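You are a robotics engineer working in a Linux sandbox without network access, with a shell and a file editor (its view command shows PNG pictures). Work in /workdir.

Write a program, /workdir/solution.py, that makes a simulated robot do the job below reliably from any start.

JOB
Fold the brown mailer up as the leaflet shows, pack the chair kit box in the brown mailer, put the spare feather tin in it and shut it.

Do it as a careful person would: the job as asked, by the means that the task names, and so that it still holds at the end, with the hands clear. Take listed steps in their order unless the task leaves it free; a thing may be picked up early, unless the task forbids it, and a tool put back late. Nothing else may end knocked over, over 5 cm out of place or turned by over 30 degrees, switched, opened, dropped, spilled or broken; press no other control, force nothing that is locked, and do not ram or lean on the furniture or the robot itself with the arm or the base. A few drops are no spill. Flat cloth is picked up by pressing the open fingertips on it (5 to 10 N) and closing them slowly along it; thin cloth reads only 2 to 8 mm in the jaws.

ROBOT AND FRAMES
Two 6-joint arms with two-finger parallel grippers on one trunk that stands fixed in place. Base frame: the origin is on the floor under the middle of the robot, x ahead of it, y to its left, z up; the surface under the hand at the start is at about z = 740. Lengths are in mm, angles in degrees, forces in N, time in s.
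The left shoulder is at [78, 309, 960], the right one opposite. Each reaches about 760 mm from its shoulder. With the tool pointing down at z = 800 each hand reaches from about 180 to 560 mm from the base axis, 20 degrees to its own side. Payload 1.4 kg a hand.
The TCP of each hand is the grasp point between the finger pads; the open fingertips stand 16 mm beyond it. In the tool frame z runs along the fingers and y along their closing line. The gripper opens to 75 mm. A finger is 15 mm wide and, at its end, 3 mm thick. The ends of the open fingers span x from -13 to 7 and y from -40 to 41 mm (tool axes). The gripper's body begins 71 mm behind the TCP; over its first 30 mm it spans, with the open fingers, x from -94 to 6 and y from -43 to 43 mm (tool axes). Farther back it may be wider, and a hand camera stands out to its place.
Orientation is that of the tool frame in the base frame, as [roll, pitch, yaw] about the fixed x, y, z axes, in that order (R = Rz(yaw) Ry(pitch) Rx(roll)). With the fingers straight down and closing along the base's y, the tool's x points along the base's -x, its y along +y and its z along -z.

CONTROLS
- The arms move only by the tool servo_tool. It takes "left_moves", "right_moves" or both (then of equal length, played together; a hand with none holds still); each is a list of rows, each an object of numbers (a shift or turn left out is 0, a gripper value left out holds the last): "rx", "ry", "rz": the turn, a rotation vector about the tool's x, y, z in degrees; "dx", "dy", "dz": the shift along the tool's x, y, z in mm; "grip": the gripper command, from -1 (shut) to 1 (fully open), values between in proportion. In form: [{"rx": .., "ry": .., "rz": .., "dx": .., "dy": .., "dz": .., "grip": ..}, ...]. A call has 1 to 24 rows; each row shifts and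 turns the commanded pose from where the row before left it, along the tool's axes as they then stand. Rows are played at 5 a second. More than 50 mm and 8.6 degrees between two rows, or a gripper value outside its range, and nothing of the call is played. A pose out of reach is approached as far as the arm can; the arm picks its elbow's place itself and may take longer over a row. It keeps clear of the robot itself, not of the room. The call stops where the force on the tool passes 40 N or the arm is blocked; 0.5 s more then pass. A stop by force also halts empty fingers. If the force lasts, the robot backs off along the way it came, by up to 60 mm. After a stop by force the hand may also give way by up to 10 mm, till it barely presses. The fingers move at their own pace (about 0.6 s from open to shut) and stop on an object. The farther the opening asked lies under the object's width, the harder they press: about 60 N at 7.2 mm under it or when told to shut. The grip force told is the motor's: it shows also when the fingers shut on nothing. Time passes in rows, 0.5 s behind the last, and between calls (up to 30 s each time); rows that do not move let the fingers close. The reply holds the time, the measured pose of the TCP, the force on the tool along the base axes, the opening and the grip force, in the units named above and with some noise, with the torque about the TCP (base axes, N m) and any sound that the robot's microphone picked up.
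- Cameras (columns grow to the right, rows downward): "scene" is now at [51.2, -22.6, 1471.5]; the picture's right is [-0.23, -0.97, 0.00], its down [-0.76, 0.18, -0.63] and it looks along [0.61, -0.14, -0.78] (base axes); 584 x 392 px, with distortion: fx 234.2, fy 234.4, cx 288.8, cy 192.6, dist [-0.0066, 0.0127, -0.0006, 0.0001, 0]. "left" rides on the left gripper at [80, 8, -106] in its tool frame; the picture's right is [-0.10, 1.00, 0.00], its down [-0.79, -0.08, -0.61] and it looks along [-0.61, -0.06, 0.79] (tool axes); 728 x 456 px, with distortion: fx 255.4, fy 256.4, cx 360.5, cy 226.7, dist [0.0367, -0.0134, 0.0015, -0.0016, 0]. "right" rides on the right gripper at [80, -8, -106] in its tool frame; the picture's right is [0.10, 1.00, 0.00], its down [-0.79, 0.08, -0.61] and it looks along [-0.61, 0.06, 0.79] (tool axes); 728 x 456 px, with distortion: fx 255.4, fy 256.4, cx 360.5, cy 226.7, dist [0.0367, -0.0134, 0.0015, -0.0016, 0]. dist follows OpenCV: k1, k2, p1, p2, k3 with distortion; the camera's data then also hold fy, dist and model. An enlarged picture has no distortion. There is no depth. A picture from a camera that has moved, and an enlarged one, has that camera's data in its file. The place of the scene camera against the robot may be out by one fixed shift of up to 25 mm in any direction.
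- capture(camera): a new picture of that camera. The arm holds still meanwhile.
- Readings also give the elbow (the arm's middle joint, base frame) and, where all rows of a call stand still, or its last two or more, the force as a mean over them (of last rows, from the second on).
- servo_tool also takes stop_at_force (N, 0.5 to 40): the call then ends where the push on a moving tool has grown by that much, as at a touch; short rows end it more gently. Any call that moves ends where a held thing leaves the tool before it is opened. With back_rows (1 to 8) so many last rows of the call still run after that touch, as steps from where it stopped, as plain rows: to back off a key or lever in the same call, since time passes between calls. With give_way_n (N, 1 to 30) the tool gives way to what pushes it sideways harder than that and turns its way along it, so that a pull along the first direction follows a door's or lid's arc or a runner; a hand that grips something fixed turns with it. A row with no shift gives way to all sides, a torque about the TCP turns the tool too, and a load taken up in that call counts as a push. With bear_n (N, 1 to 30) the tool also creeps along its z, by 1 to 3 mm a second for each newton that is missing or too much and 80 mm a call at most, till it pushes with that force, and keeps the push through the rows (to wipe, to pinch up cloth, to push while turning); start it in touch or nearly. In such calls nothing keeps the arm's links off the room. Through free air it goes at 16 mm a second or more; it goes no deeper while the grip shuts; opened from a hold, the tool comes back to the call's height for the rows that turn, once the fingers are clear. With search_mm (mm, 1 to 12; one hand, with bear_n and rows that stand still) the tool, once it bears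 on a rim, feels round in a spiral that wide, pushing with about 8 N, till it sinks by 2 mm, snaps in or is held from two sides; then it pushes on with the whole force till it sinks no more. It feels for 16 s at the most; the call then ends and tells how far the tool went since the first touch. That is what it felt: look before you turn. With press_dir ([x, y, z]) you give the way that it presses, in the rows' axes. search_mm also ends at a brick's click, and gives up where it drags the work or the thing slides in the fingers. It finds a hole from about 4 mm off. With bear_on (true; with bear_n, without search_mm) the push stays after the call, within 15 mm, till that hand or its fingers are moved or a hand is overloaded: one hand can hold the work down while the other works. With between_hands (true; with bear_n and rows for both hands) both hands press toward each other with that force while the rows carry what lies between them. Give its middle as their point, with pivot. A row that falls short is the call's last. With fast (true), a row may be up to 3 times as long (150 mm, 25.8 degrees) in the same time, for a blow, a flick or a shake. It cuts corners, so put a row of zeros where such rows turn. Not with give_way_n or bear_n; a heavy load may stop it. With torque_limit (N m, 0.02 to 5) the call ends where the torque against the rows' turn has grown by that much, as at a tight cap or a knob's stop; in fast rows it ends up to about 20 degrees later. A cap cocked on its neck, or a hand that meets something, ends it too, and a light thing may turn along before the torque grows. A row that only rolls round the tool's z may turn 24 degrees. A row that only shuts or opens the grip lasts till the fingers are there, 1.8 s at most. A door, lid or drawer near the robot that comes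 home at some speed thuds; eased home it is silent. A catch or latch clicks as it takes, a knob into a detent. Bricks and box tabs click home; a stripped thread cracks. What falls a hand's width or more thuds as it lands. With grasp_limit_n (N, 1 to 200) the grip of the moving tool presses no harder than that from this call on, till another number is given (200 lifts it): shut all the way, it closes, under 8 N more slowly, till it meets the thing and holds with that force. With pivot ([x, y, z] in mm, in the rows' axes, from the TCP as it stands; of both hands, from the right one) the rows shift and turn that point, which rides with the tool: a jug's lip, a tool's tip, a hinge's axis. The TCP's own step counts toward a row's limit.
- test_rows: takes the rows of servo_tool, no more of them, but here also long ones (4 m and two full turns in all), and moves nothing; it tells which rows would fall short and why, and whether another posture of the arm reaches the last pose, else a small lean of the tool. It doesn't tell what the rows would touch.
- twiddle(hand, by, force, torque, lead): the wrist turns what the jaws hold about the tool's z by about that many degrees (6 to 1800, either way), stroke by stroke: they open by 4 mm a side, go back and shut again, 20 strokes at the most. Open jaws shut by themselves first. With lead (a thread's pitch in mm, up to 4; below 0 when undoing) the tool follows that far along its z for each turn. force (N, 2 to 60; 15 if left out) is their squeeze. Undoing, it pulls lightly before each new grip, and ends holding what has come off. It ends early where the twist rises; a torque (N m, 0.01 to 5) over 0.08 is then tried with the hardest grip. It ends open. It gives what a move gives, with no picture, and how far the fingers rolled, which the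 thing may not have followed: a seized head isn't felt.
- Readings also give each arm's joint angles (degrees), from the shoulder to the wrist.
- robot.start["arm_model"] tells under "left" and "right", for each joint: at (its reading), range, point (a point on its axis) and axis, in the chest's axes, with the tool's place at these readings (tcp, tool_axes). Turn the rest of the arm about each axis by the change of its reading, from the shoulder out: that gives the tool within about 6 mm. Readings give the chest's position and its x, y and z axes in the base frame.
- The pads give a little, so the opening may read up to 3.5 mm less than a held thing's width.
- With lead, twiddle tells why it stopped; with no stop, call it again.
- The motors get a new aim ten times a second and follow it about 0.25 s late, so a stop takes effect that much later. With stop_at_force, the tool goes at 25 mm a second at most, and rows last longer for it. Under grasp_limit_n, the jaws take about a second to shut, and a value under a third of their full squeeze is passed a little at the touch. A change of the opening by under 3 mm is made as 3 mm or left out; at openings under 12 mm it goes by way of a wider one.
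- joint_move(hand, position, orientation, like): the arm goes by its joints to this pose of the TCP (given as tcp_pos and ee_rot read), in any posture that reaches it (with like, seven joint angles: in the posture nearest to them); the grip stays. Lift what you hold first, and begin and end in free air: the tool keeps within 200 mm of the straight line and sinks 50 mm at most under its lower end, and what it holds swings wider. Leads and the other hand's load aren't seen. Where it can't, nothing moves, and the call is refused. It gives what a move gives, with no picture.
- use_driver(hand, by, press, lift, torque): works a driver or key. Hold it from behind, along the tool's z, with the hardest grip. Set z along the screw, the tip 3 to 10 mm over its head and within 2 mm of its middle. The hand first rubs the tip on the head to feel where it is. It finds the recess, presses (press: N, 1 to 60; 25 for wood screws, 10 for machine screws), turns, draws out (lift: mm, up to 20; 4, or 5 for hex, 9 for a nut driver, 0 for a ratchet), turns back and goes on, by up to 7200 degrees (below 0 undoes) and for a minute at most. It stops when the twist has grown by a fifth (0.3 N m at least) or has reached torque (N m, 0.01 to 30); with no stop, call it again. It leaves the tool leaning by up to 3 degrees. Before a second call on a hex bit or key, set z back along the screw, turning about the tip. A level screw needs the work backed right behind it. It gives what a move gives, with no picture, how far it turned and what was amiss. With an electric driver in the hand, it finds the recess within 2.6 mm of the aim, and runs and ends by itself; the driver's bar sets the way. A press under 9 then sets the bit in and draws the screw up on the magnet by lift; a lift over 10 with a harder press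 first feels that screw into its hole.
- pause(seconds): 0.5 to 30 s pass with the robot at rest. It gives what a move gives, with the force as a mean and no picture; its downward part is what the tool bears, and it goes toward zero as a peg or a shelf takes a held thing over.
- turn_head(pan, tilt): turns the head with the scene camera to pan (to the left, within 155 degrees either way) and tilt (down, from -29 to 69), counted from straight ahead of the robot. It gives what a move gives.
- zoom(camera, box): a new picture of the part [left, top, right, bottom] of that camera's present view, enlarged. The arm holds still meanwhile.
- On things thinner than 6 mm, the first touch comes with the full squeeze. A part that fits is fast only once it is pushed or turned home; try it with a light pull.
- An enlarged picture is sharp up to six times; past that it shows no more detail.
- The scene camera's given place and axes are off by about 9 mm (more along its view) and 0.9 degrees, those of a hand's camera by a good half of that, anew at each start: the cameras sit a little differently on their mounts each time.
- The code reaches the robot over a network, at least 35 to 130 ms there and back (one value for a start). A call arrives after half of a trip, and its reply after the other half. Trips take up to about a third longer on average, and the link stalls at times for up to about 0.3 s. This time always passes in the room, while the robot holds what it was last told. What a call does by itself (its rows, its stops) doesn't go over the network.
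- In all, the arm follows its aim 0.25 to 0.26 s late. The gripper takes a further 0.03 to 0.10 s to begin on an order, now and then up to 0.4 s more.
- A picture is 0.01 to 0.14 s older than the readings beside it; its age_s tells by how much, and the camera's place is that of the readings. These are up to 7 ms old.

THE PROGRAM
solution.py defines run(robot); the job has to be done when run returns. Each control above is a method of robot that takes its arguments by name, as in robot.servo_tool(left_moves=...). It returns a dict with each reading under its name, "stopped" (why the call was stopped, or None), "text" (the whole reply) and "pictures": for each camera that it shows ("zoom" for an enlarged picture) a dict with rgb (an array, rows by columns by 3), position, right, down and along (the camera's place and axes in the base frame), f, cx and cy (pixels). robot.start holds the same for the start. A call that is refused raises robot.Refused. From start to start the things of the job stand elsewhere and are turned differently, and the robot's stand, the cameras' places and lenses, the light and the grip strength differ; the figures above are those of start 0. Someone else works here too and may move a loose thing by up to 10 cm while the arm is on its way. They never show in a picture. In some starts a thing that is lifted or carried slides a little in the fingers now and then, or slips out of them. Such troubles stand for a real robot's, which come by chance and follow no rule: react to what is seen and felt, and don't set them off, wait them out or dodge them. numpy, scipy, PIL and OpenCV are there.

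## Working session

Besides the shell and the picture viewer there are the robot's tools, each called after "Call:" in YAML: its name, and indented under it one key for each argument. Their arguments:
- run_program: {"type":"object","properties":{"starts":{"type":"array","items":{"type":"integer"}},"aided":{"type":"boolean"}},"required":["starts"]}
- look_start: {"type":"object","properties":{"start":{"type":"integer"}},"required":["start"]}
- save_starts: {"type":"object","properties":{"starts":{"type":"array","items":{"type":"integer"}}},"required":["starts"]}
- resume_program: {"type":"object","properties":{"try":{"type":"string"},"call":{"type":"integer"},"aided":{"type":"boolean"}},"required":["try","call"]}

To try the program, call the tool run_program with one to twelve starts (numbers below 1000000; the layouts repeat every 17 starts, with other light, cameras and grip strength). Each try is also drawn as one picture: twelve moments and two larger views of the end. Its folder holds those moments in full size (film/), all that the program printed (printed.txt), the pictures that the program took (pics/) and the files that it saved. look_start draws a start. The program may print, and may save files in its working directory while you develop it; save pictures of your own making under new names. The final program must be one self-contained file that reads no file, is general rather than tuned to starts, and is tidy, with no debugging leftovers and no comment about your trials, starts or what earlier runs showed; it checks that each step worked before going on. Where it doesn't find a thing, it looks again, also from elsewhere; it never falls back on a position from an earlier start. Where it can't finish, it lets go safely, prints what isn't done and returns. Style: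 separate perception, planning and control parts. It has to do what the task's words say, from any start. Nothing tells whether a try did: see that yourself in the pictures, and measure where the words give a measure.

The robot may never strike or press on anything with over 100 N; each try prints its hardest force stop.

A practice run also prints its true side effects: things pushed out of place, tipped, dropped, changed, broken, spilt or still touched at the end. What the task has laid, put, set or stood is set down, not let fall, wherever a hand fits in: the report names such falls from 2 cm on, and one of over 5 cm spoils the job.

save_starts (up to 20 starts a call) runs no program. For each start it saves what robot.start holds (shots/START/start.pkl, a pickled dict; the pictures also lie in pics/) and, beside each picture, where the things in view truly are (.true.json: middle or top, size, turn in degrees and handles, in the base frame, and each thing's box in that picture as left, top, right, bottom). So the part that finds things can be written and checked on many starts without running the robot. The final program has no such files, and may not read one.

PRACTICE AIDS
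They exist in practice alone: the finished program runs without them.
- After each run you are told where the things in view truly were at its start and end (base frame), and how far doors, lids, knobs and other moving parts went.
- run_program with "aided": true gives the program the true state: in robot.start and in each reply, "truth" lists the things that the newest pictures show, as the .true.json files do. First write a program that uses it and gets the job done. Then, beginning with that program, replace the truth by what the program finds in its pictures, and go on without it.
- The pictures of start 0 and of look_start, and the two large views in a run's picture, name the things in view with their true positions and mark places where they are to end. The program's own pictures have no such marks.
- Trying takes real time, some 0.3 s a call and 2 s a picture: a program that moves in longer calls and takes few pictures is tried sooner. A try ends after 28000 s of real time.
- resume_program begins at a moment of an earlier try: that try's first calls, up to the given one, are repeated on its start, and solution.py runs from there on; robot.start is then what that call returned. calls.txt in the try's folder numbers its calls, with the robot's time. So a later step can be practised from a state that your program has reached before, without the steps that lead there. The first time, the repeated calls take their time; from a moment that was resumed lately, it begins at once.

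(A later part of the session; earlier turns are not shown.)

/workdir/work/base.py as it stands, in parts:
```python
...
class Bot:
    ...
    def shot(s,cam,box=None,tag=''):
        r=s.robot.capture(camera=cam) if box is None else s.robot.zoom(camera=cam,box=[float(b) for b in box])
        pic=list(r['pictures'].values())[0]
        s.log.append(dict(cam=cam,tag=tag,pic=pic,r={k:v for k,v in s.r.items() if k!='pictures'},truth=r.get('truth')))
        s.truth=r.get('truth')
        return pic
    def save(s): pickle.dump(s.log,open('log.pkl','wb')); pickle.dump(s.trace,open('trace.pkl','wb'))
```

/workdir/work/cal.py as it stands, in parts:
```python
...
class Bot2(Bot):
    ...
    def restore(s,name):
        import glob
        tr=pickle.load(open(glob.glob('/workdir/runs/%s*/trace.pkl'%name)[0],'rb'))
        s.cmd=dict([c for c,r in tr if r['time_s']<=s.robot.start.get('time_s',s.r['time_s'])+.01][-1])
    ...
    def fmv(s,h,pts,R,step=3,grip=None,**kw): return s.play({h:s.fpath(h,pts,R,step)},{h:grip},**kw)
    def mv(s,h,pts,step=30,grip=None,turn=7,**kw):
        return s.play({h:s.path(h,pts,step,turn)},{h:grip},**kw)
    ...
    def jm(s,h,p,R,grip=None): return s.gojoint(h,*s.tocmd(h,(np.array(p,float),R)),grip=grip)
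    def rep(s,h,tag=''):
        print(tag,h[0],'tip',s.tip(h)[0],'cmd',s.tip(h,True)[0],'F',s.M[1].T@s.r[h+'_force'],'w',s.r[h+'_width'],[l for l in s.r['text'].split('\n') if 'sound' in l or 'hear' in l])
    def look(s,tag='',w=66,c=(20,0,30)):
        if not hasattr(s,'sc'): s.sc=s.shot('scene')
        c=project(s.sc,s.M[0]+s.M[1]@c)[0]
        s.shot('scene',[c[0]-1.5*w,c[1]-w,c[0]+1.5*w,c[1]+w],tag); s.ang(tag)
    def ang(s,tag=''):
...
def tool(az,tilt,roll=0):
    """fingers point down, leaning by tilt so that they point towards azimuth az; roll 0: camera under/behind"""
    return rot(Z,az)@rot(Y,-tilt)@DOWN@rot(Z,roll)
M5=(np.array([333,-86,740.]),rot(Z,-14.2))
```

```bash
cd /workdir; ls; ls work; cat work/base.py
```

```text
pics
runs
shots
solution.py
start0
work
base.py
cal.py
cal5.pkl
e1.py
kin.py
last.sh
m1.png
m2.png
mont.py
rect_raw.png
t.py
vis.py
import numpy as np, cv2, pickle
from scipy.spatial.transform import Rotation as Rot
np.set_printoptions(precision=1,suppress=True,linewidth=170)
def unit(v):
    v=np.asarray(v,float); return v/np.linalg.norm(v)
def rot(axis,deg): return Rot.from_rotvec(unit(axis)*np.radians(deg)).as_matrix()
def rpy(a): return Rot.from_euler('xyz',a,degrees=True).as_matrix()
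def rvec(R): return np.degrees(Rot.from_matrix(R).as_rotvec())
def frame(z,x):
    z=unit(z); x=np.asarray(x,float); x=unit(x-z*(x@z)); return np.c_[x,np.cross(z,x),z]
X,Y,Z=np.eye(3)
DOWN=frame(-Z,-X)
SIDE={'left':1,'right':-1}
LIM=np.array([[-148,173],[-88,118],[2,175],[-88,88],[2,178],[-118,118]],float)
def fk(h,q,full=False):
    s=SIDE[h]
    R1=rot(Z,-s*q[0]); p2=np.array([60,300*s,960.])+R1@[20,0,0]
    R2=R1@rot(Y,q[1]); p3=p2+R2@[0,0,264]
    R3=R2@rot(Y,q[2]-90); p4=p3+R3@[245,0,60]
    R4=R3@rot(Y,q[3]); p5=p4+R4@[74,0,0]
    R5=R4@rot(Z,s*(q[4]-90)); R6=R5@rot(X,-s*q[5]); R=R6@np.array([[0,0,1],[0,1,0],[-1,0,0.]])
    p=p5+R@[44,0,166.3]
    if full: return p,R,np.array([[60,300*s,960.],p2,p3,p4,p5,p5]),np.array([-s*Z,R1@Y,R1@Y,R1@Y,s*R4@Z,-s*R5@X])
    return p,R
def ik(h,p,R):
    s=SIDE[h]; W=p-R@[44,0,166.3]-[60,300*s,960.]
    a=np.degrees(np.arctan2(W[1],W[0])); R1=rot(Z,a); z=R1.T@R[:,2]
    yaw=np.degrees(np.arcsin(np.clip(z[1],-1,1))); th=np.degrees(np.arctan2(-z[2],z[0]))
    r=np.hypot(W[0],W[1])-20-74*np.cos(np.radians(th)); zz=W[2]+74*np.sin(np.radians(th))
    d=np.hypot(r,zz); L1=264; L2=np.hypot(245,60)
    if d>L1+L2-1: return None
    e=np.degrees(np.arccos((L1*L1+L2*L2-d*d)/(2*L1*L2))); b=np.degrees(np.arccos((L1*L1+d*d-L2*L2)/(2*L1*d)))
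    q2=np.degrees(np.arctan2(r,zz))-b; q3=180-e+np.degrees(np.arctan2(60,245)); q4=th-q2-(q3-90)
    q4=(q4+180)%360-180
    R5=R1@rot(Y,th)@rot(Z,yaw); M=R5.T@R@np.array([[0,0,1],[0,1,0],[-1,0,0.]]).T
    q6=-s*np.degrees(np.arctan2(M[2,1],M[1,1]))
    return np.array([-s*a,q2,q3,q4,90+s*yaw,q6])
def margin(h,p,R):
    q=ik(h,p,R)
    return -99 if q is None else min((q-LIM[:,0]).min(),(LIM[:,1]-q).min())
def joints(r,h): return np.array(r[h+'_joint angles'])[[0,1,3,4,5,6]]
def pose(r,h): return np.array(r[h+'_tcp_pos']),rpy(r[h+'_ee_rot'])
def interp(a,b,step=30,turn=7,n=None):
    v=rvec(a[1].T@b[1])
    n=n or max(1,int(np.ceil(max(np.linalg.norm(b[0]-a[0])/step,np.linalg.norm(v)/turn))))
    return [(a[0]+(b[0]-a[0])*k/n,a[1]@Rot.from_rotvec(np.radians(v)*k/n).as_matrix()) for k in range(1,n+1)]
def rows(a,path,grip=None):
    out=[]
    for b in path:
        d=a[1].T@(b[0]-a[0]); v=rvec(a[1].T@b[1])
        r=dict(zip(['dx','dy','dz','rx','ry','rz'],map(float,np.r_[d,v])))
        if grip is not None: r['grip']=grip
        out.append(r); a=b
    return out
def project(pic,P):
    Q=(np.atleast_2d(P)-pic['position'])@np.array([pic['right'],pic['down'],pic['along']]).T
    x,y=Q[:,0]/Q[:,2],Q[:,1]/Q[:,2]
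    k1,k2,p1,p2,k3=pic.get('dist',[0]*5); r2=x*x+y*y; s=1+k1*r2+k2*r2*r2+k3*r2**3
    return np.c_[pic['cx']+pic['f']*(x*s+2*p1*x*y+p2*(r2+2*x*x)),pic['cy']+pic.get('fy',pic['f'])*(y*s+p1*(r2+2*y*y)+2*p2*x*y)]
def euler(R): return Rot.from_matrix(R).as_euler('xyz',degrees=True).tolist()
STD={h+'_'+k for h in SIDE for k in ['tcp_pos','ee_rot','force','ft_torque','width','gripper_force','joint angles','elbow']}|{'time_s','chest position','chest axes','head pan, tilt'}
class Bot:
    def __init__(s,robot):
        s.robot=robot; s.r=robot.start
        if 'left_tcp_pos' not in s.r: s.r=robot.pause(seconds=.5)
        s.cmd={h:pose(s.r,h) for h in SIDE}; s.log=[]; s.trace=[]
    def play(s,paths,grip={},**kw):
        n=max(len(p) for p in paths.values())
        for i in range(0,n,24):
            args={}
            for h,p in paths.items():
                p=(list(p)+[p[-1]]*n)[:n][i:i+24]
                args[h+'_moves']=rows(s.cmd[h],p,grip.get(h)); s.cmd[h]=p[-1]
            s.r=s.robot.servo_tool(**args,**kw)
            s.trace.append((dict(s.cmd),{k:v for k,v in s.r.items() if k not in('pictures','truth')}))
            for l in s.r['text'].split('\n'):
                if l.split(':')[0] not in STD and 'allow a turn' not in l and not l.startswith('truth'): print('  >>',l[:200])
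            if s.r['stopped']:
                for h in paths: s.cmd[h]=pose(s.r,h)
                print('STOP',s.r['stopped']); break
        return s.r
    def go(s,h,p,R=None,grip=None,step=30,turn=7,**kw):
        R=s.cmd[h][1] if R is None else R
        return s.play({h:interp(s.cmd[h],(np.array(p,float),R),step,turn)},{h:grip},**kw)
    def gojoint(s,h,p,R,grip=None):
        q0=ik(h,*s.cmd[h]);q1=ik(h,np.array(p,float),R)
        n=1
        while True:
            path=[fk(h,q0+(q1-q0)*k/n) for k in range(n+1)]
            if all(np.linalg.norm(a[0]-b[0])<40 and np.linalg.norm(rvec(a[1].T@b[1]))<8 for a,b in zip(path,path[1:])): break
            n+=1
        return s.play({h:path[1:]},{h:grip})
    def shot(s,cam,box=None,tag=''):
        r=s.robot.capture(camera=cam) if box is None else s.robot.zoom(camera=cam,box=[float(b) for b in box])
        pic=list(r['pictures'].values())[0]
        s.log.append(dict(cam=cam,tag=tag,pic=pic,r={k:v for k,v in s.r.items() if k!='pictures'},truth=r.get('truth')))
        s.truth=r.get('truth')
        return pic
    def save(s): pickle.dump(s.log,open('log.pkl','wb')); pickle.dump(s.trace,open('trace.pkl','wb'))
```

```bash
cd /workdir; cat work/cal.py; echo ------; cat work/e1.py; echo ------; cat work/vis.py; echo -----; cat work/last.sh work/mont.py
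```

```text
def grav(h,q):
    p,R,P,A=fk(h,q,True)
    ms=[(1.47,(P[1]+P[2])/2,1),(.98,(P[2]+P[3])/2,2),(.47,(P[3]+P[4])/2,3),(.4,P[4],4),(.7,p+R@[-40,0,-85],5)]
    return np.array([sum(m*9.81*np.cross(c-P[j],-Z)@A[j]/1000 for m,c,k in ms if k>=j) for j in range(6)])
CAL={'left':np.array([[-0.44,0.08,0.13,0.88,0.24,1.28],[0,0.06,0.05,0.44,0.53,0.04],[0,0.03,0.05,0.03,0.05,0.38],[1.35,2.44,-5.2,-0.35,-0.46,-0.54],[4.65,-2.18,3.49,0.12,-1.31,-0.72]]),
'right':np.array([[-1.24,-0.24,0,3.34,-0.76,0.29],[0,0.05,0.08,0.32,0.04,-0.01],[0,-0.09,0,0.07,0.12,-0.07],[0.46,-1.21,2.81,-0.07,-0.07,0.14],[13.21,2.22,-1.46,-0.3,-0.68,1.16]])}
def true_of(h,T):
    x=CAL[h];q=ik(h,*T)
    if q is None: raise RuntimeError('reach %s %s'%(h,T[0]))
    g=grav(h,q);p,R=fk(h,q+x[0]+x[1]*g+x[2]*np.tanh(g/.05))
    Rb=Rot.from_rotvec(np.radians(x[4,3:])).as_matrix();c=np.array([333,-86,743.])
    return Rb@(p-c)+c+x[4,:3],Rb@R
def cmd_of(h,T):
    C=T
    for i in range(3):
        A=true_of(h,C);C=(C[0]+T[0]-A[0],T[1]@A[1].T@C[1])
    return C
KJ=np.array([85,70,75,18,19,20.])
TIP=np.array([.5,0,16])
class Bot2(Bot):
    def __init__(s,robot,M):
        super().__init__(robot); s.M=M; s.pt={h:TIP for h in SIDE}
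    def restore(s,name):
        import glob
        tr=pickle.load(open(glob.glob('/workdir/runs/%s*/trace.pkl'%name)[0],'rb'))
        s.cmd=dict([c for c,r in tr if r['time_s']<=s.robot.start.get('time_s',s.r['time_s'])+.01][-1])
    def tip(s,h,cmd=False):
        p,R=true_of(h,s.cmd[h] if cmd else pose(s.r,h)); return s.M[1].T@(p+R@s.pt[h]-s.M[0]),s.M[1].T@R
    def tocmd(s,h,T):
        R=s.M[1]@T[1]; return cmd_of(h,(s.M[0]+s.M[1]@T[0]-R@s.pt[h],R))
    def path(s,h,pts,step=30,turn=7):
        a=s.tip(h,True);out=[]
        for b in pts:
            b=(np.array(b[0],float),b[1]) if len(b)==2 else (np.array(b,float),a[1])
            out+=interp(a,b,step,turn);a=b
        out=[s.tocmd(h,T) for T in out]
        m=min(margin(h,*T) for T in out)
        if m<0: print('LIMIT',h,m)
        return out
    def loaded(s,h,T,F):
        C=s.tocmd(h,T);q=ik(h,*C);p,R,P,A=fk(h,q,True);t=p+R@s.pt[h];F=s.M[1]@F
        tau=np.array([A[j]@np.cross(t-P[j],F)/1000 for j in range(6)])
        return fk(h,q+np.degrees(tau/KJ))
    def fpath(s,h,pts,R,step=3):
        out=[];a=s.cmd[h]
        for p,F in pts:
            b=s.loaded(h,(np.array(p,float),R),np.array(F,float));out+=interp(a,b,step,4);a=b
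        return out
    def fmv(s,h,pts,R,step=3,grip=None,**kw): return s.play({h:s.fpath(h,pts,R,step)},{h:grip},**kw)
    def mv(s,h,pts,step=30,grip=None,turn=7,**kw):
        return s.play({h:s.path(h,pts,step,turn)},{h:grip},**kw)
    def mv2(s,L,R,step=30,grip={},**kw):
        return s.play({'left':s.path('left',L,step),'right':s.path('right',R,step)},grip,**kw)
    def jm(s,h,p,R,grip=None): return s.gojoint(h,*s.tocmd(h,(np.array(p,float),R)),grip=grip)
    def rep(s,h,tag=''):
        print(tag,h[0],'tip',s.tip(h)[0],'cmd',s.tip(h,True)[0],'F',s.M[1].T@s.r[h+'_force'],'w',s.r[h+'_width'],[l for l in s.r['text'].split('\n') if 'sound' in l or 'hear' in l])
    def look(s,tag='',w=66,c=(20,0,30)):
        if not hasattr(s,'sc'): s.sc=s.shot('scene')
        c=project(s.sc,s.M[0]+s.M[1]@c)[0]
        s.shot('scene',[c[0]-1.5*w,c[1]-w,c[0]+1.5*w,c[1]+w],tag); s.ang(tag)
    def ang(s,tag=''):
        if s.truth:
            o=[]
            for t in s.truth:
                n=t['name'].replace('brown mailer','').split()
                if 'now' in t:
                    if abs(t['now'])>.4:o.append(''.join(w[0] for w in n)+('g' if n[-1]=='wing' else '')+'=%.0f'%t['now'])
                elif not n: o.append('M%s %s t%s'%(t['centre'],t['yaw'],t['tilt']))
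            print(tag,' '.join(o))
def tool(az,tilt,roll=0):
    """fingers point down, leaning by tilt so that they point towards azimuth az; roll 0: camera under/behind"""
    return rot(Z,az)@rot(Y,-tilt)@DOWN@rot(Z,roll)
M5=(np.array([333,-86,740.]),rot(Z,-14.2))
------
def run(robot):
    B=Bot2(robot,(np.array([331,-127,740.]),rot(Z,-16)));B.restore('014')
    u=-15
    def arc(a,r=50): return [u,172+r*np.cos(np.radians(a)),8+r*np.sin(np.radians(a))]
    def sweep(a,b): B.mv('left',[arc(t) for t in np.linspace(a,b,8)],step=20)
    B.mv('left',[arc(50)])
    sweep(50,120);B.rep('left');B.shot('left');B.ang('120');robot.pause(seconds=30);B.shot('left');B.ang('30s')
    sweep(120,50);B.shot('left');B.ang('rel')
    for i in range(3): sweep(50,120);sweep(120,50)
    B.shot('left');B.ang('rel3')
    sweep(50,120)
    B.mv('left',[(arc(140),tool(-90,20,-90))],step=10);B.rep('left');B.shot('left');B.ang('140')
    for z in [25,12,4]:
        B.mv('left',[[u,128,z]],step=5);B.rep('left');B.shot('left');B.ang(z)
    sweep(160,50);B.shot('left');B.ang('rel')
    B.save()
------
from scipy import ndimage as ndi
from scipy.optimize import least_squares
HALF=[(-105.7,0),(-107.1,5.4),(-111,9.4),(-116.4,10.9),(-116.4,100),(-114.5,100),(-113,121.7),(-98.3,146.8),(-59.1,146.8),(-52.8,146.8),(-52.8,168.4),(-48.5,168.4),(-45.7,237.2),(-10,237.2),(-8.2,240.5),(8.2,240.5),(10,237.2),(45.7,237.2),(48.5,168.4),(52.8,168.4),(52.8,146.8),(59.1,146.8),(98.3,146.8),(113,121.7),(114.5,100),(120.4,100),(124.7,110.6),(130.4,119.5),(137.6,128.1),(147.8,137.4),(161.7,147.7),(190.1,147.7),(209.4,92.3),(216.3,92.3),(216.3,87.2),(251.8,87.2),(260.8,85.4),(268.5,80.4),(273.5,72.8),(275.3,63.9)]
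OUTLINE=np.array(HALF+[(u,-v) for u,v in HALF[:0:-1]])
def edge_samples(poly,step=5,least=9):
    P=[];N=[]
    sgn=np.sign(np.sum(poly[:,0]*np.roll(poly[:,1],-1)-poly[:,1]*np.roll(poly[:,0],-1)))
    for a,b in zip(poly,np.roll(poly,-1,0)):
        l=np.linalg.norm(b-a)
        if l<least: continue
        d=(b-a)/l
        for t in np.linspace(3,l-3,max(2,int(l/step))): P.append(a+d*t);N.append(sgn*np.array([d[1],-d[0]]))
    return np.c_[P,np.zeros(len(P))],np.c_[N,np.zeros(len(P))]
EP,EN=edge_samples(OUTLINE)
def sample(im,px): return cv2.remap(im,px[...,0].astype(np.float32),px[...,1].astype(np.float32),cv2.INTER_LINEAR,borderValue=np.nan)
def brownness(rgb,grey):
    im=rgb.astype(np.float32)/grey.astype(np.float32)
    return im[...,0]-im[...,2],im.mean(2)
def find_edges(F,Lum,px,n,reach):
    ts=np.arange(-reach-4,reach+4.01,.5)
    S=px[:,None]+n[:,None]*ts[None,:,None]
    f=sample(F,S);l=sample(Lum,S);c=f/(l+.05)
    k=6
    score=np.minimum(c[:,:-2*k],.5)-np.maximum(c[:,2*k:],0)
    ok=(c[:,:-2*k]>.25)&(np.abs(c[:,2*k:])<.18)&(l[:,2*k:]>.5*l[:,:-2*k])
    g=(f[:,k-2:-k-2]-f[:,k+2:f.shape[1]-k+2])/(l[:,:-2*k]+.05)
    g=np.nan_to_num(np.where(ok,g,0)); tt=ts[k:-k]
    i=np.argmax(g*(1-.5*np.abs(tt)/(reach+1)),1); j=np.arange(len(px))
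    good=g[j,i]>.08
    hi=f[j,i];lo=f[j,i+2*k]
    seg=np.stack([f[j,i+m] for m in range(2*k+1)],1)
    fr=np.clip((seg-lo[:,None])/(hi-lo+1e-6)[:,None],0,1)
    t=ts[i]+.5*(fr.sum(1)-.5)
    return good&np.isfinite(t),np.nan_to_num(t)
def apply(T,P): return P@T[1].T+T[0]
def fit_pose(pic,T,F,Lum,reaches=(40,25,15,8,4,3),P=EP,N=EN):
    for reach in reaches:
        W=apply(T,P);front=(W-pic['position'])@pic['along']>.35*np.linalg.norm(W-pic['position'],axis=1)
        px=project(pic,W);n=project(pic,apply(T,P+N))-px;tg=project(pic,apply(T,P+np.cross(N,Z)))-px
        m=np.c_[tg[:,1],-tg[:,0]];m/=np.linalg.norm(m,axis=1)[:,None];m*=np.sign((m*n).sum(1))[:,None]
        good,t=find_edges(F,Lum,px,m,reach);good&=front
        tgt=(px+m*t[:,None])[good];mg=m[good];c=pic['position']
        def moved(x):
            R=Rot.from_rotvec(np.radians(x[3:])).as_matrix(); return R@(T[0]-c)+c+x[:3],R@T[1]
        def res(x): return np.r_[((project(pic,apply(moved(x),P[good]))-tgt)*mg).sum(1),x*.01*reach]
        s=least_squares(res,np.zeros(6),loss='cauchy',f_scale=max(.5,reach/6));T=moved(s.x)
    e=s.fun[:-6]
    return T,good.sum(),np.median(np.abs(e)),tgt
def table_grey(rgb):
    im=rgb.reshape(-1,3).astype(float);l=im.mean(1);c=(im[:,0]-im[:,2])/(l+1)
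    m=(l>80)&(l<190)&(c<.15)
    return np.median(im[m],0)
-----
#!/bin/bash
# usage: last.sh [cols] [scale] : montage of the newest run's pictures
d=$(ls -d /workdir/runs/*/ | sort | tail -1); echo $d; tail -1 $d/calls.txt; date
python3 /workdir/work/mont.py /workdir/work/m1.png ${1:-3} ${2:-0.8} $(ls $d/pics/*.png | grep -v -e /000_ -e _scene)
import sys, numpy as np
from PIL import Image, ImageDraw
def mont(files,out,cols=3,scale=1.0,labels=None):
    ims=[Image.open(f).convert('RGB') if isinstance(f,str) else Image.fromarray(f) for f in files]
    ims=[i.resize((int(i.width*scale),int(i.height*scale)),Image.LANCZOS) for i in ims]
    w=max(i.width for i in ims);h=max(i.height for i in ims)
    rows=(len(ims)+cols-1)//cols
    M=Image.new('RGB',(w*cols,h*rows))
    for k,i in enumerate(ims):
        M.paste(i,((k%cols)*w,(k//cols)*h))
        l=labels[k] if labels else (files[k][-30:] if isinstance(files[k],str) else str(k))
        ImageDraw.Draw(M).text(((k%cols)*w+3,(k//cols)*h+3),l,fill=(255,255,0))
    M.save(out)
if __name__=='__main__':
    mont(sys.argv[4:],sys.argv[1],int(sys.argv[2]),float(sys.argv[3]))
```

View /workdir/start0/pics/000_scene.png

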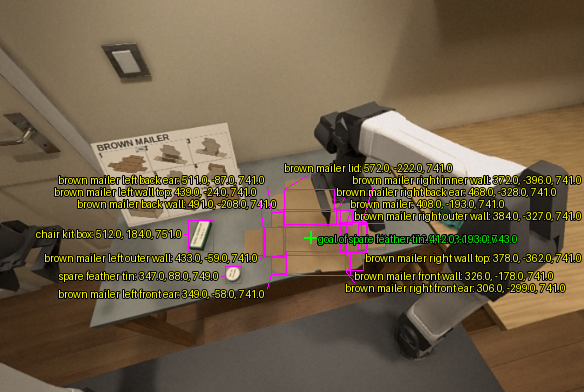

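```bash
cd /workdir; ls runs; ls runs/014*; for d in runs/013* runs/014*; do echo $d; ls $d/*.py 2>/dev/null; sed -n '/^def run/,$p' $d/*.py | head -40; done; tail -30 runs/014*/printed.txt | cut -c1-200; tail -5 runs/015*/calls.txt
```

```text
002_start11
003_start5
004_start5
005_start5
006_start5
007_start5
008_start5
009_start5
010_start5
011_start5
012_start5
013_start5
014_start5
015_start5
calls.txt
film
film.png
log.pkl
pics
printed.txt
solution.py
trace.pkl
runs/013_start5
runs/013_start5/solution.py
def run(robot):
    B=Bot2(robot,M5);B.restore('012')
    B.pt['left']=np.array([.5,10,16])
    u=-26;RL=tool(-90,35,-90)
    B.fmv('left',[([u,235,1.5],[0,-9,0])],RL);B.rep('left')
    for z,v in [(8,235),(16,234),(24,232),(32,229),(42,225),(55,218)]:
        B.fmv('left',[([u,v,z],[0,-9,1.5])],RL);B.rep('left');B.shot('left');B.ang(z)
    B.save()
runs/014_start5
runs/014_start5/solution.py
def run(robot):
    B=Bot2(robot,M5);B.restore('013')
    B.pt['left']=np.array([.5,10,16])
    u=-15;RL=tool(-90,35,-90)
    B.mv('left',[[-26,228,50],[-26,250,45]],step=6);B.shot('left');B.ang('free')
    B.pt['left']=TIP
    B.mv('left',[[u,250,8]],step=10,grip=-1)
    def arc(a,r): return [u,103.3+r*np.cos(np.radians(a)),1+r*np.sin(np.radians(a))]
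    B.mv('left',[[u,215,6],[u,190,8],[u,170,15]],step=6);B.rep('left');B.shot('left');B.ang('in')
    B.mv('left',[arc(30,55),arc(45,55)],step=6);B.rep('left');B.shot('left');B.ang(45)
    for a in [70,95,120]:
        B.mv('left',[arc(a-12,55),arc(a,55)],step=5);B.rep('left');B.look(a)
        B.mv('left',[arc(b,55) for b in range(a-10,20,-10)]+[[u,180,15]],step=10);B.look('rel')
        if a<120: B.mv('left',[arc(b,55) for b in range(20,a+1,10)],step=10)
    robot.pause(seconds=20);B.shot('left');B.ang('20s')
    B.save()
free M[333.0, -86.0, 741.0] -104.0 t0 lwt=6
 l tip [ -6.7 222.4   1.8] cmd [-15. 170.  15.] F [ 0.2 15.   4. ] w 0.0 []
in M[334.0, -99.0, 741.0] -105.0 t0 liw=-1 lwt=4
 l tip [ -3.7 192.4  22.5] cmd [-15.  142.2  39.9] F [ 1.7 13.6  2.5] w 0.0 []
45 M[331.0, -124.0, 741.0] -105.0 t0 liw=8 lwt=13 lbe=0
 l tip [-10.5 130.4  49.6] cmd [-15.  122.1  52.7] F [1.  2.1 1.1] w 0.0 []
70 M[331.0, -128.0, 741.0] -106.0 t0 liw=60 lwt=28 low=10 lbe=0
rel M[331.0, -128.0, 741.0] -106.0 t0 liw=28 lwt=10 low=1 lbe=0
 l tip [-15.  105.9  51. ] cmd [-15.   98.5  55.8] F [-1.8  4.   2.7] w 0.0 []
95 M[331.0, -127.0, 741.0] -106.0 t0 liw=88 lwt=29 low=19 lbe=0
rel M[331.0, -127.0, 741.0] -106.0 t0 liw=43 lwt=12 low=5 lbe=0
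 l tip [-15.   79.3  47.3] cmd [-15.   75.8  48.6] F [-4.6  2.3  2.4] w 0.0 []
120 M[331.0, -127.0, 741.0] -106.0 t0 liw=117 low=12 lwt=24 lbe=0
rel M[331.0, -127.0, 741.0] -106.0 t0 liw=59 lwt=12 low=4 lbe=0
20s M[331.0, -127.0, 741.0] -106.0 t0 liw=59 lwt=12 low=4 lbe=0
85 149.1 s capture
86 150.1 s servo_tool
87 150.2 s capture
88 152.7 s servo_tool
89 152.8 s capture
```

```bash
cd /workdir; cat > work/e1.py <<'E'
def arcp(a,r,v,back=0):
    a=np.radians(a); return np.array([-51.5-r*np.cos(a)-back*np.sin(a),v,1.5+r*np.sin(a)-back*np.cos(a)])
def run(robot):
    B=Bot2(robot,M5)
    RH=tool(90,15,90);RL=tool(0,10,90)
    B.jm('right',[25,-70,70],RH,grip=-1)
    B.mv('right',[[25,-70,12]]);B.mv('right',[[25,-70,-9]],step=5);B.rep('right')
    B.pt['left']=np.array([.5,-25,16]);v=70
    B.jm('left',[-124,v,80],RL,grip=1/3)
    B.mv('left',[[-124,v,12]]);B.mv('left',[[-124,v,1]],step=4);B.rep('left')
    B.fmv('left',[([-118,v,1],[0,0,0]),([-116.4,v,.5],[7,0,0])],RL);B.rep('left');B.shot('left')
    for a in [5,12,25,45,65,90,115]:
        r=np.radians(a);n=np.array([np.sin(r),0,np.cos(r)]);t=np.array([np.cos(r),0,-np.sin(r)])
        F=n*(.4+3.6*min(a,90)/90)+t*max(2,7-a/10)
        B.fmv('left',[(arcp(a,65-min(a/10,8),v,1.5),F)],RL);B.rep('left');B.shot('left');B.ang(a)
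    B.look('end')
    B.save()
E
cat work/base.py work/cal.py work/e1.py > solution.py
```

```text
(no output)
```

Call:
run_program:
  starts: [5]
  aided: true

```text
start 5: the program ran to its end; ended at 27 s after 24 calls; force stops 0; side effects: mailer is still touched; picture: runs/016_start5/film.png
truly, at the start (base frame, mm): brown mailer middle [333.0, -86.0, 741.0], turned -104.0 degrees; chair kit box middle [415.0, 236.0, 751.0], turned 153.0 degrees; brown mailer inside top [337.0, -87.0, 743.0], turned -104.0 degrees; spare feather tin middle [224.0, 109.0, 749.0], turned 68.0 degrees; brown mailer front wall middle [252.0, -66.0, 741.0], turned to 0.0 degrees (shut 90.0, open 0.0); brown mailer back wall middle [415.0, -107.0, 741.0], turned to -0.0 degrees (shut 90.0, open 0.0); brown mailer left inner wall middle [384.0, 114.0, 741.0], turned to -0.0 degrees (shut 90.0, open 0.0); brown mailer right outer wall middle [300.0, -218.0, 741.0], turned to -0.0 degrees (shut 90.0, open 0.0); brown mailer right front ear middle [223.0, -185.0, 741.0], turned to -0.0 degrees (shut 90.0, open 0.0); brown mailer right back ear middle [383.0, -225.0, 741.0], turned to 0.0 degrees (shut 90.0, open 0.0); brown mailer left wall top middle [375.0, 81.0, 741.0], turned to -0.0 degrees (shut 90.0, open 0.0); brown mailer right wall top middle [291.0, -253.0, 741.0], turned to -0.0 degrees (shut 90.0, open 0.0); brown mailer left outer wall middle [366.0, 46.0, 741.0], turned to -0.0 degrees (shut 90.0, open 0.0); brown mailer left front ear middle [283.0, 53.0, 741.0], turned to -0.0 degrees (shut 90.0, open 0.0); brown mailer left back ear middle [443.0, 13.0, 741.0], turned to 0.0 degrees (shut 90.0, open 0.0); brown mailer lid middle [495.0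, -127.0, 741.0], turned to -0.0 degrees (shut 90.0, open 0.0)
truly, at the end (base frame, mm): brown mailer middle [333.0, -86.0, 741.0], turned -104.0 degrees; chair kit box middle [415.0, 236.0, 751.0], turned 153.0 degrees; brown mailer inside top [337.0, -87.0, 743.0], turned -104.0 degrees; spare feather tin middle [224.0, 109.0, 749.0], turned 68.0 degrees; brown mailer right outer wall middle [300.0, -218.0, 741.0], turned to 0.0 degrees (shut 90.0, open 0.0); brown mailer right back ear middle [383.0, -225.0, 741.0], turned to 0.0 degrees (shut 90.0, open 0.0); brown mailer back wall middle [415.0, -106.0, 741.0], turned to 0.0 degrees (shut 90.0, open 0.0); brown mailer left outer wall middle [366.0, 46.0, 742.0], turned to -0.0 degrees (shut 90.0, open 0.0); brown mailer right wall top middle [291.0, -252.0, 742.0], turned to -0.0 degrees (shut 90.0, open 0.0); brown mailer left front ear middle [283.0, 53.0, 742.0], turned to -0.0 degrees (shut 90.0, open 0.0); brown mailer left back ear middle [443.0, 13.0, 742.0], turned to 0.0 degrees (shut 90.0, open 0.0); brown mailer right front ear middle [223.0, -184.0, 741.0], turned to 0.0 degrees (shut 90.0, open 0.0); brown mailer left wall top middle [375.0, 81.0, 742.0], turned to -0.0 degrees (shut 90.0, open 0.0); brown mailer front wall middle [252.0, -65.0, 742.0], turned to -0.0 degrees (shut 90.0, open 0.0); brown mailer right inner wall middle [283.0, -286.0, 742.0], turned to -0.0 degrees (shut 90.0, open 0.0); brown mailer right lid wing middle [466.0, -239.0, 741.0], turned to 0.0 degrees (shut 90.0, open 0.0)
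truly, parts that move: brown mailer front wall turns from 90 (shut) to 0 (open) degrees: 0 at the start, 0 to 0 on the way, -0 at the end; brown mailer back wall turns from 90 (shut) to 0 (open) degrees: -0 at the start, -0 to -0 on the way, 0 at the end; brown mailer left inner wall turns from 90 (shut) to 0 (open) degrees: -0 at the start, -0 to -0 on the way, -0 at the end; brown mailer right outer wall turns from 90 (shut) to 0 (open) degrees: -0 at the start, -0 to -0 on the way, 0 at the end; brown mailer right front ear turns from 90 (shut) to 0 (open) degrees: -0 at the start, -0 to -0 on the way, 0 at the end; brown mailer right back ear turns from 90 (shut) to 0 (open) degrees: 0 at the start, 0 to 0 on the way, 0 at the end; brown mailer left wall top turns from 90 (shut) to 0 (open) degrees: -0 at the start, -0 to -0 on the way, -0 at the end; brown mailer right wall top turns from 90 (shut) to 0 (open) degrees: -0 at the start, -0 to -0 on the way, -0 at the end
 r tip [ 26.7 -69.2   2.2] cmd [ 25. -70.  -9.] F [-1.5 -2.3  9.8] w 0.0 []
 l tip [-124.1   67.6    3. ] cmd [-124.   70.    1.] F [0.1 0.2 0.8] w 50.0 []
 l tip [-86.9  58.3  10.6] cmd [-85.1  58.3  11.1] F [-0.9  0.3 -0.3] w 50.0 []
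 l tip [-87.7  59.1  12.9] cmd [-86.8  59.2  15.4] F [-1.5  0.7 -0.8] w 50.0 []
5 M[333.0, -86.0, 741.0] -104.0 t0
 l tip [-90.5  60.5  19.4] cmd [-88.7  61.   21.1] F [-3.   3.4 -1.1] w 50.0 []
12 M[333.0, -86.0, 741.0] -104.0 t0
 l tip [-90.6  64.8  30.4] cmd [-89.   63.5  31.8] F [-2.3  2.2 -0.6] w 50.0 []
25 M[333.0, -86.0, 741.0] -104.0 t0
 l tip [-82.6  66.   44.1] cmd [-80.9  65.5  47.4] F [-0.7 -0.1 -0.4] w 50.0 []
45 M[333.0, -86.0, 741.0] -104.0 t0
 l tip [-62.5  66.6  58.3] cmd [-62.4  66.   57.8] F [ 0.8 -1.2  0.5] w 50.0 []
65 M[333.0, -86.0, 741.0] -104.0 t0
 l tip [-37.6  67.   59.8] cmd [-37.6  67.4  59.3] F [-2.2  2.  -0.2] w 50.0 []
90 M[333.0, -86.0, 741.0] -104.0 t0
 l tip [-21.1  70.   49.1] cmd [-21.2  70.6  48.2] F [-3.   3.   0.6] w 50.0 []
115 M[333.0, -86.0, 741.0] -104.0 t0
end M[333.0, -86.0, 741.0] -104.0 t0
```

```bash
cd /workdir; cat runs/016*/calls.txt | head -12; cat > work/e1.py <<'E'
def arcp(a,r,v,back=0):
    a=np.radians(a); return np.array([-51.5-r*np.cos(a)-back*np.sin(a),v,1.5+r*np.sin(a)-back*np.cos(a)])
def run(robot):
    B=Bot2(robot,M5);B.restore('016')
    RH=tool(90,15,90);RL=tool(0,10,90)
    B.pt['left']=np.array([.5,-25,16]);v=70
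    for z in [-1,-3,-5,-7]:
        B.mv('left',[[-124,v,z]],step=4);B.rep('left')
    B.shot('left')
    B.mv('left',[[-124,v,-2]],step=4);B.rep('left')
    for f in [2,4,7]:
        B.fmv('left',[([-116.4,v,-2],[f,0,0])],RL);B.rep('left')
    B.shot('left')
    for a in [5,12,25,45,65,90,115]:
        r=np.radians(a);n=np.array([np.sin(r),0,np.cos(r)]);t=np.array([np.cos(r),0,-np.sin(r)])
        F=n*(.4+3.6*min(a,90)/90)+t*max(2,7-a/10)
        B.fmv('left',[(arcp(a,65-min(a/10,8),v,1.5),F)],RL);B.rep('left');B.shot('left');B.ang(a)
    B.look('end')
    B.save()
E
cat work/base.py work/cal.py work/e1.py > solution.py
```

```text
1 1.4 s servo_tool
2 2.4 s servo_tool
3 4.1 s servo_tool
4 7.5 s servo_tool
5 8.7 s servo_tool
6 9.9 s servo_tool
7 13.6 s servo_tool
8 13.7 s capture
9 14.7 s servo_tool
10 14.8 s capture
11 15.8 s servo_tool
12 15.9 s capture
```

Call:
resume_program:
  try: "016_start5"
  call: 6
  aided: true

```text
start 5: the program ran to its end; ended at 33 s after 26 calls; force stops 0; side effects: mailer is still touched; picture: runs/017_start5/film.png
truly, at the start (base frame, mm): brown mailer middle [333.0, -86.0, 741.0], turned -104.0 degrees; chair kit box middle [415.0, 236.0, 751.0], turned 153.0 degrees; brown mailer inside top [337.0, -87.0, 743.0], turned -104.0 degrees; spare feather tin middle [224.0, 109.0, 749.0], turned 68.0 degrees; brown mailer front wall middle [252.0, -66.0, 741.0], turned to 0.0 degrees (shut 90.0, open 0.0); brown mailer back wall middle [415.0, -107.0, 741.0], turned to -0.0 degrees (shut 90.0, open 0.0); brown mailer left inner wall middle [384.0, 114.0, 741.0], turned to -0.0 degrees (shut 90.0, open 0.0); brown mailer right outer wall middle [300.0, -218.0, 741.0], turned to -0.0 degrees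 (shut 90.0, open 0.0); brown mailer right front ear middle [223.0, -185.0, 741.0], turned to -0.0 degrees (shut 90.0, open 0.0); brown mailer right back ear middle [383.0, -225.0, 741.0], turned to 0.0 degrees (shut 90.0, open 0.0); brown mailer left wall top middle [375.0, 81.0, 741.0], turned to -0.0 degrees (shut 90.0, open 0.0); brown mailer right wall top middle [291.0, -253.0, 741.0], turned to -0.0 degrees (shut 90.0, open 0.0); brown mailer left outer wall middle [366.0, 46.0, 741.0], turned to -0.0 degrees (shut 90.0, open 0.0); brown mailer left front ear middle [283.0, 53.0, 741.0], turned to -0.0 degrees (shut 90.0, open 0.0); brown mailer left back ear middle [443.0, 13.0, 741.0], turned to 0.0 degrees (shut 90.0, open 0.0); brown mailer lid middle [495.0, -127.0, 741.0], turned to -0.0 degrees (shut 90.0, open 0.0)
truly, at the end (base frame, mm): brown mailer middle [341.0, -84.0, 741.0], turned -108.0 degrees; chair kit box middle [415.0, 236.0, 751.0], turned 153.0 degrees; brown mailer inside top [345.0, -86.0, 743.0], turned -108.0 degrees; spare feather tin middle [224.0, 109.0, 749.0], turned 68.0 degrees; brown mailer right outer wall middle [299.0, -213.0, 741.0], turned to 0.0 degrees (shut 90.0, open 0.0); brown mailer right back ear middle [381.0, -227.0, 742.0], turned to 0.0 degrees (shut 90.0, open 0.0); brown mailer back wall middle [421.0, -111.0, 741.0], turned to 0.0 degrees (shut 90.0, open 0.0); brown mailer left outer wall middle [384.0, 45.0, 742.0], turned to 0.0 degrees (shut 90.0, open 0.0); brown mailer right wall top middle [287.0, -248.0, 742.0], turned to -0.0 degrees (shut 90.0, open 0.0); brown mailer left front ear middle [301.0, 58.0, 742.0], turned to 0.0 degrees (shut 90.0, open 0.0); brown mailer front wall middle [262.0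, -58.0, 742.0], turned to -0.0 degrees (shut 90.0, open 0.0); brown mailer right front ear middle [225.0, -175.0, 742.0], turned to 0.0 degrees (shut 90.0, open 0.0); brown mailer left wall top middle [395.0, 79.0, 742.0], turned to 0.0 degrees (shut 90.0, open 0.0); brown mailer left back ear middle [458.0, 6.0, 742.0], turned to 0.0 degrees (shut 90.0, open 0.0); brown mailer right inner wall middle [277.0, -281.0, 742.0], turned to -0.0 degrees (shut 90.0, open 0.0); brown mailer right lid wing middle [463.0, -246.0, 742.0], turned to 0.0 degrees (shut 90.0, open 0.0)
truly, parts that move: brown mailer front wall turns from 90 (shut) to 0 (open) degrees: 0 at the start, 0 to 0 on the way, -0 at the end; brown mailer back wall turns from 90 (shut) to 0 (open) degrees: -0 at the start, -0 to -0 on the way, 0 at the end; brown mailer left inner wall turns from 90 (shut) to 0 (open) degrees: -0 at the start, -0 to -0 on the way, -0 at the end; brown mailer right outer wall turns from 90 (shut) to 0 (open) degrees: -0 at the start, -0 to -0 on the way, 0 at the end; brown mailer right front ear turns from 90 (shut) to 0 (open) degrees: -0 at the start, -0 to -0 on the way, 0 at the end; brown mailer right back ear turns from 90 (shut) to 0 (open) degrees: 0 at the start, 0 to 0 on the way, 0 at the end; brown mailer left wall top turns from 90 (shut) to 0 (open) degrees: -0 at the start, -0 to -0 on the way, 0 at the end; brown mailer right wall top turns from 90 (shut) to 0 (open) degrees: -0 at the start, -0 to -0 on the way, -0 at the end
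 l tip [-124.2   68.3    0.9] cmd [-124.   70.   -1.] F [-0.1  0.3  0.1] w 50.0 []
 l tip [-124.1   68.2   -0.3] cmd [-124.   70.   -3.] F [-0.7  0.6  1.9] w 50.0 []
 l tip [-123.8   68.5   -0.2] cmd [-124.   70.   -5.] F [-0.1 -2.6  2.3] w 50.0 []
 l tip [-124.2   68.2   -0.4] cmd [-124.   70.   -7.] F [-1.1  0.2  4.3] w 50.0 []
 l tip [-123.9   68.4    0. ] cmd [-124.   70.   -2.] F [-0.  -0.7  0.9] w 50.0 []
 l tip [-114.3   67.8    0.6] cmd [-107.4   66.5    0.7] F [ 1.7 -3.3 -1.8] w 50.0 []
 l tip [-111.6   69.3    1.1] cmd [-98.5  63.1   3.7] F [-2.1  1.9  0.1] w 50.0 []
 l tip [-89.2  56.4   6.1] cmd [-85.   58.2   8.6] F [-2.2  2.2  0. ] w 50.0 []
 l tip [-89.5  58.1  13.5] cmd [-86.8  59.2  15.4] F [-0.1  0.1 -2.1] w 50.0 []
5 M[341.0, -84.0, 741.0] -108.0 t0
 l tip [-90.4  61.3  19. ] cmd [-88.7  61.   21.1] F [-1.3  0.2 -1.2] w 50.0 []
12 M[341.0, -84.0, 741.0] -108.0 t0
 l tip [-90.3  63.7  29.4] cmd [-89.   63.5  31.8] F [-0.3 -0.4 -1.3] w 50.0 []
25 M[341.0, -84.0, 741.0] -108.0 t0
 l tip [-81.4  64.3  45.9] cmd [-80.9  65.5  47.4] F [-0.3 -0.2 -0.8] w 50.0 []
45 M[341.0, -84.0, 741.0] -108.0 t0
 l tip [-62.8  66.4  58.3] cmd [-62.4  66.   57.8] F [-0.6  1.6  0.4] w 50.0 []
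65 M[341.0, -84.0, 741.0] -108.0 t0
 l tip [-37.2  66.7  60.7] cmd [-37.6  67.4  59.3] F [-2.1  1.5 -0.1] w 50.0 []
90 M[341.0, -84.0, 741.0] -108.0 t0
 l tip [-20.3  69.9  49.3] cmd [-21.2  70.6  48.2] F [-1.7  2.2  0.2] w 50.0 []
115 M[341.0, -84.0, 741.0] -108.0 t0
end M[341.0, -84.0, 741.0] -108.0 t0
```

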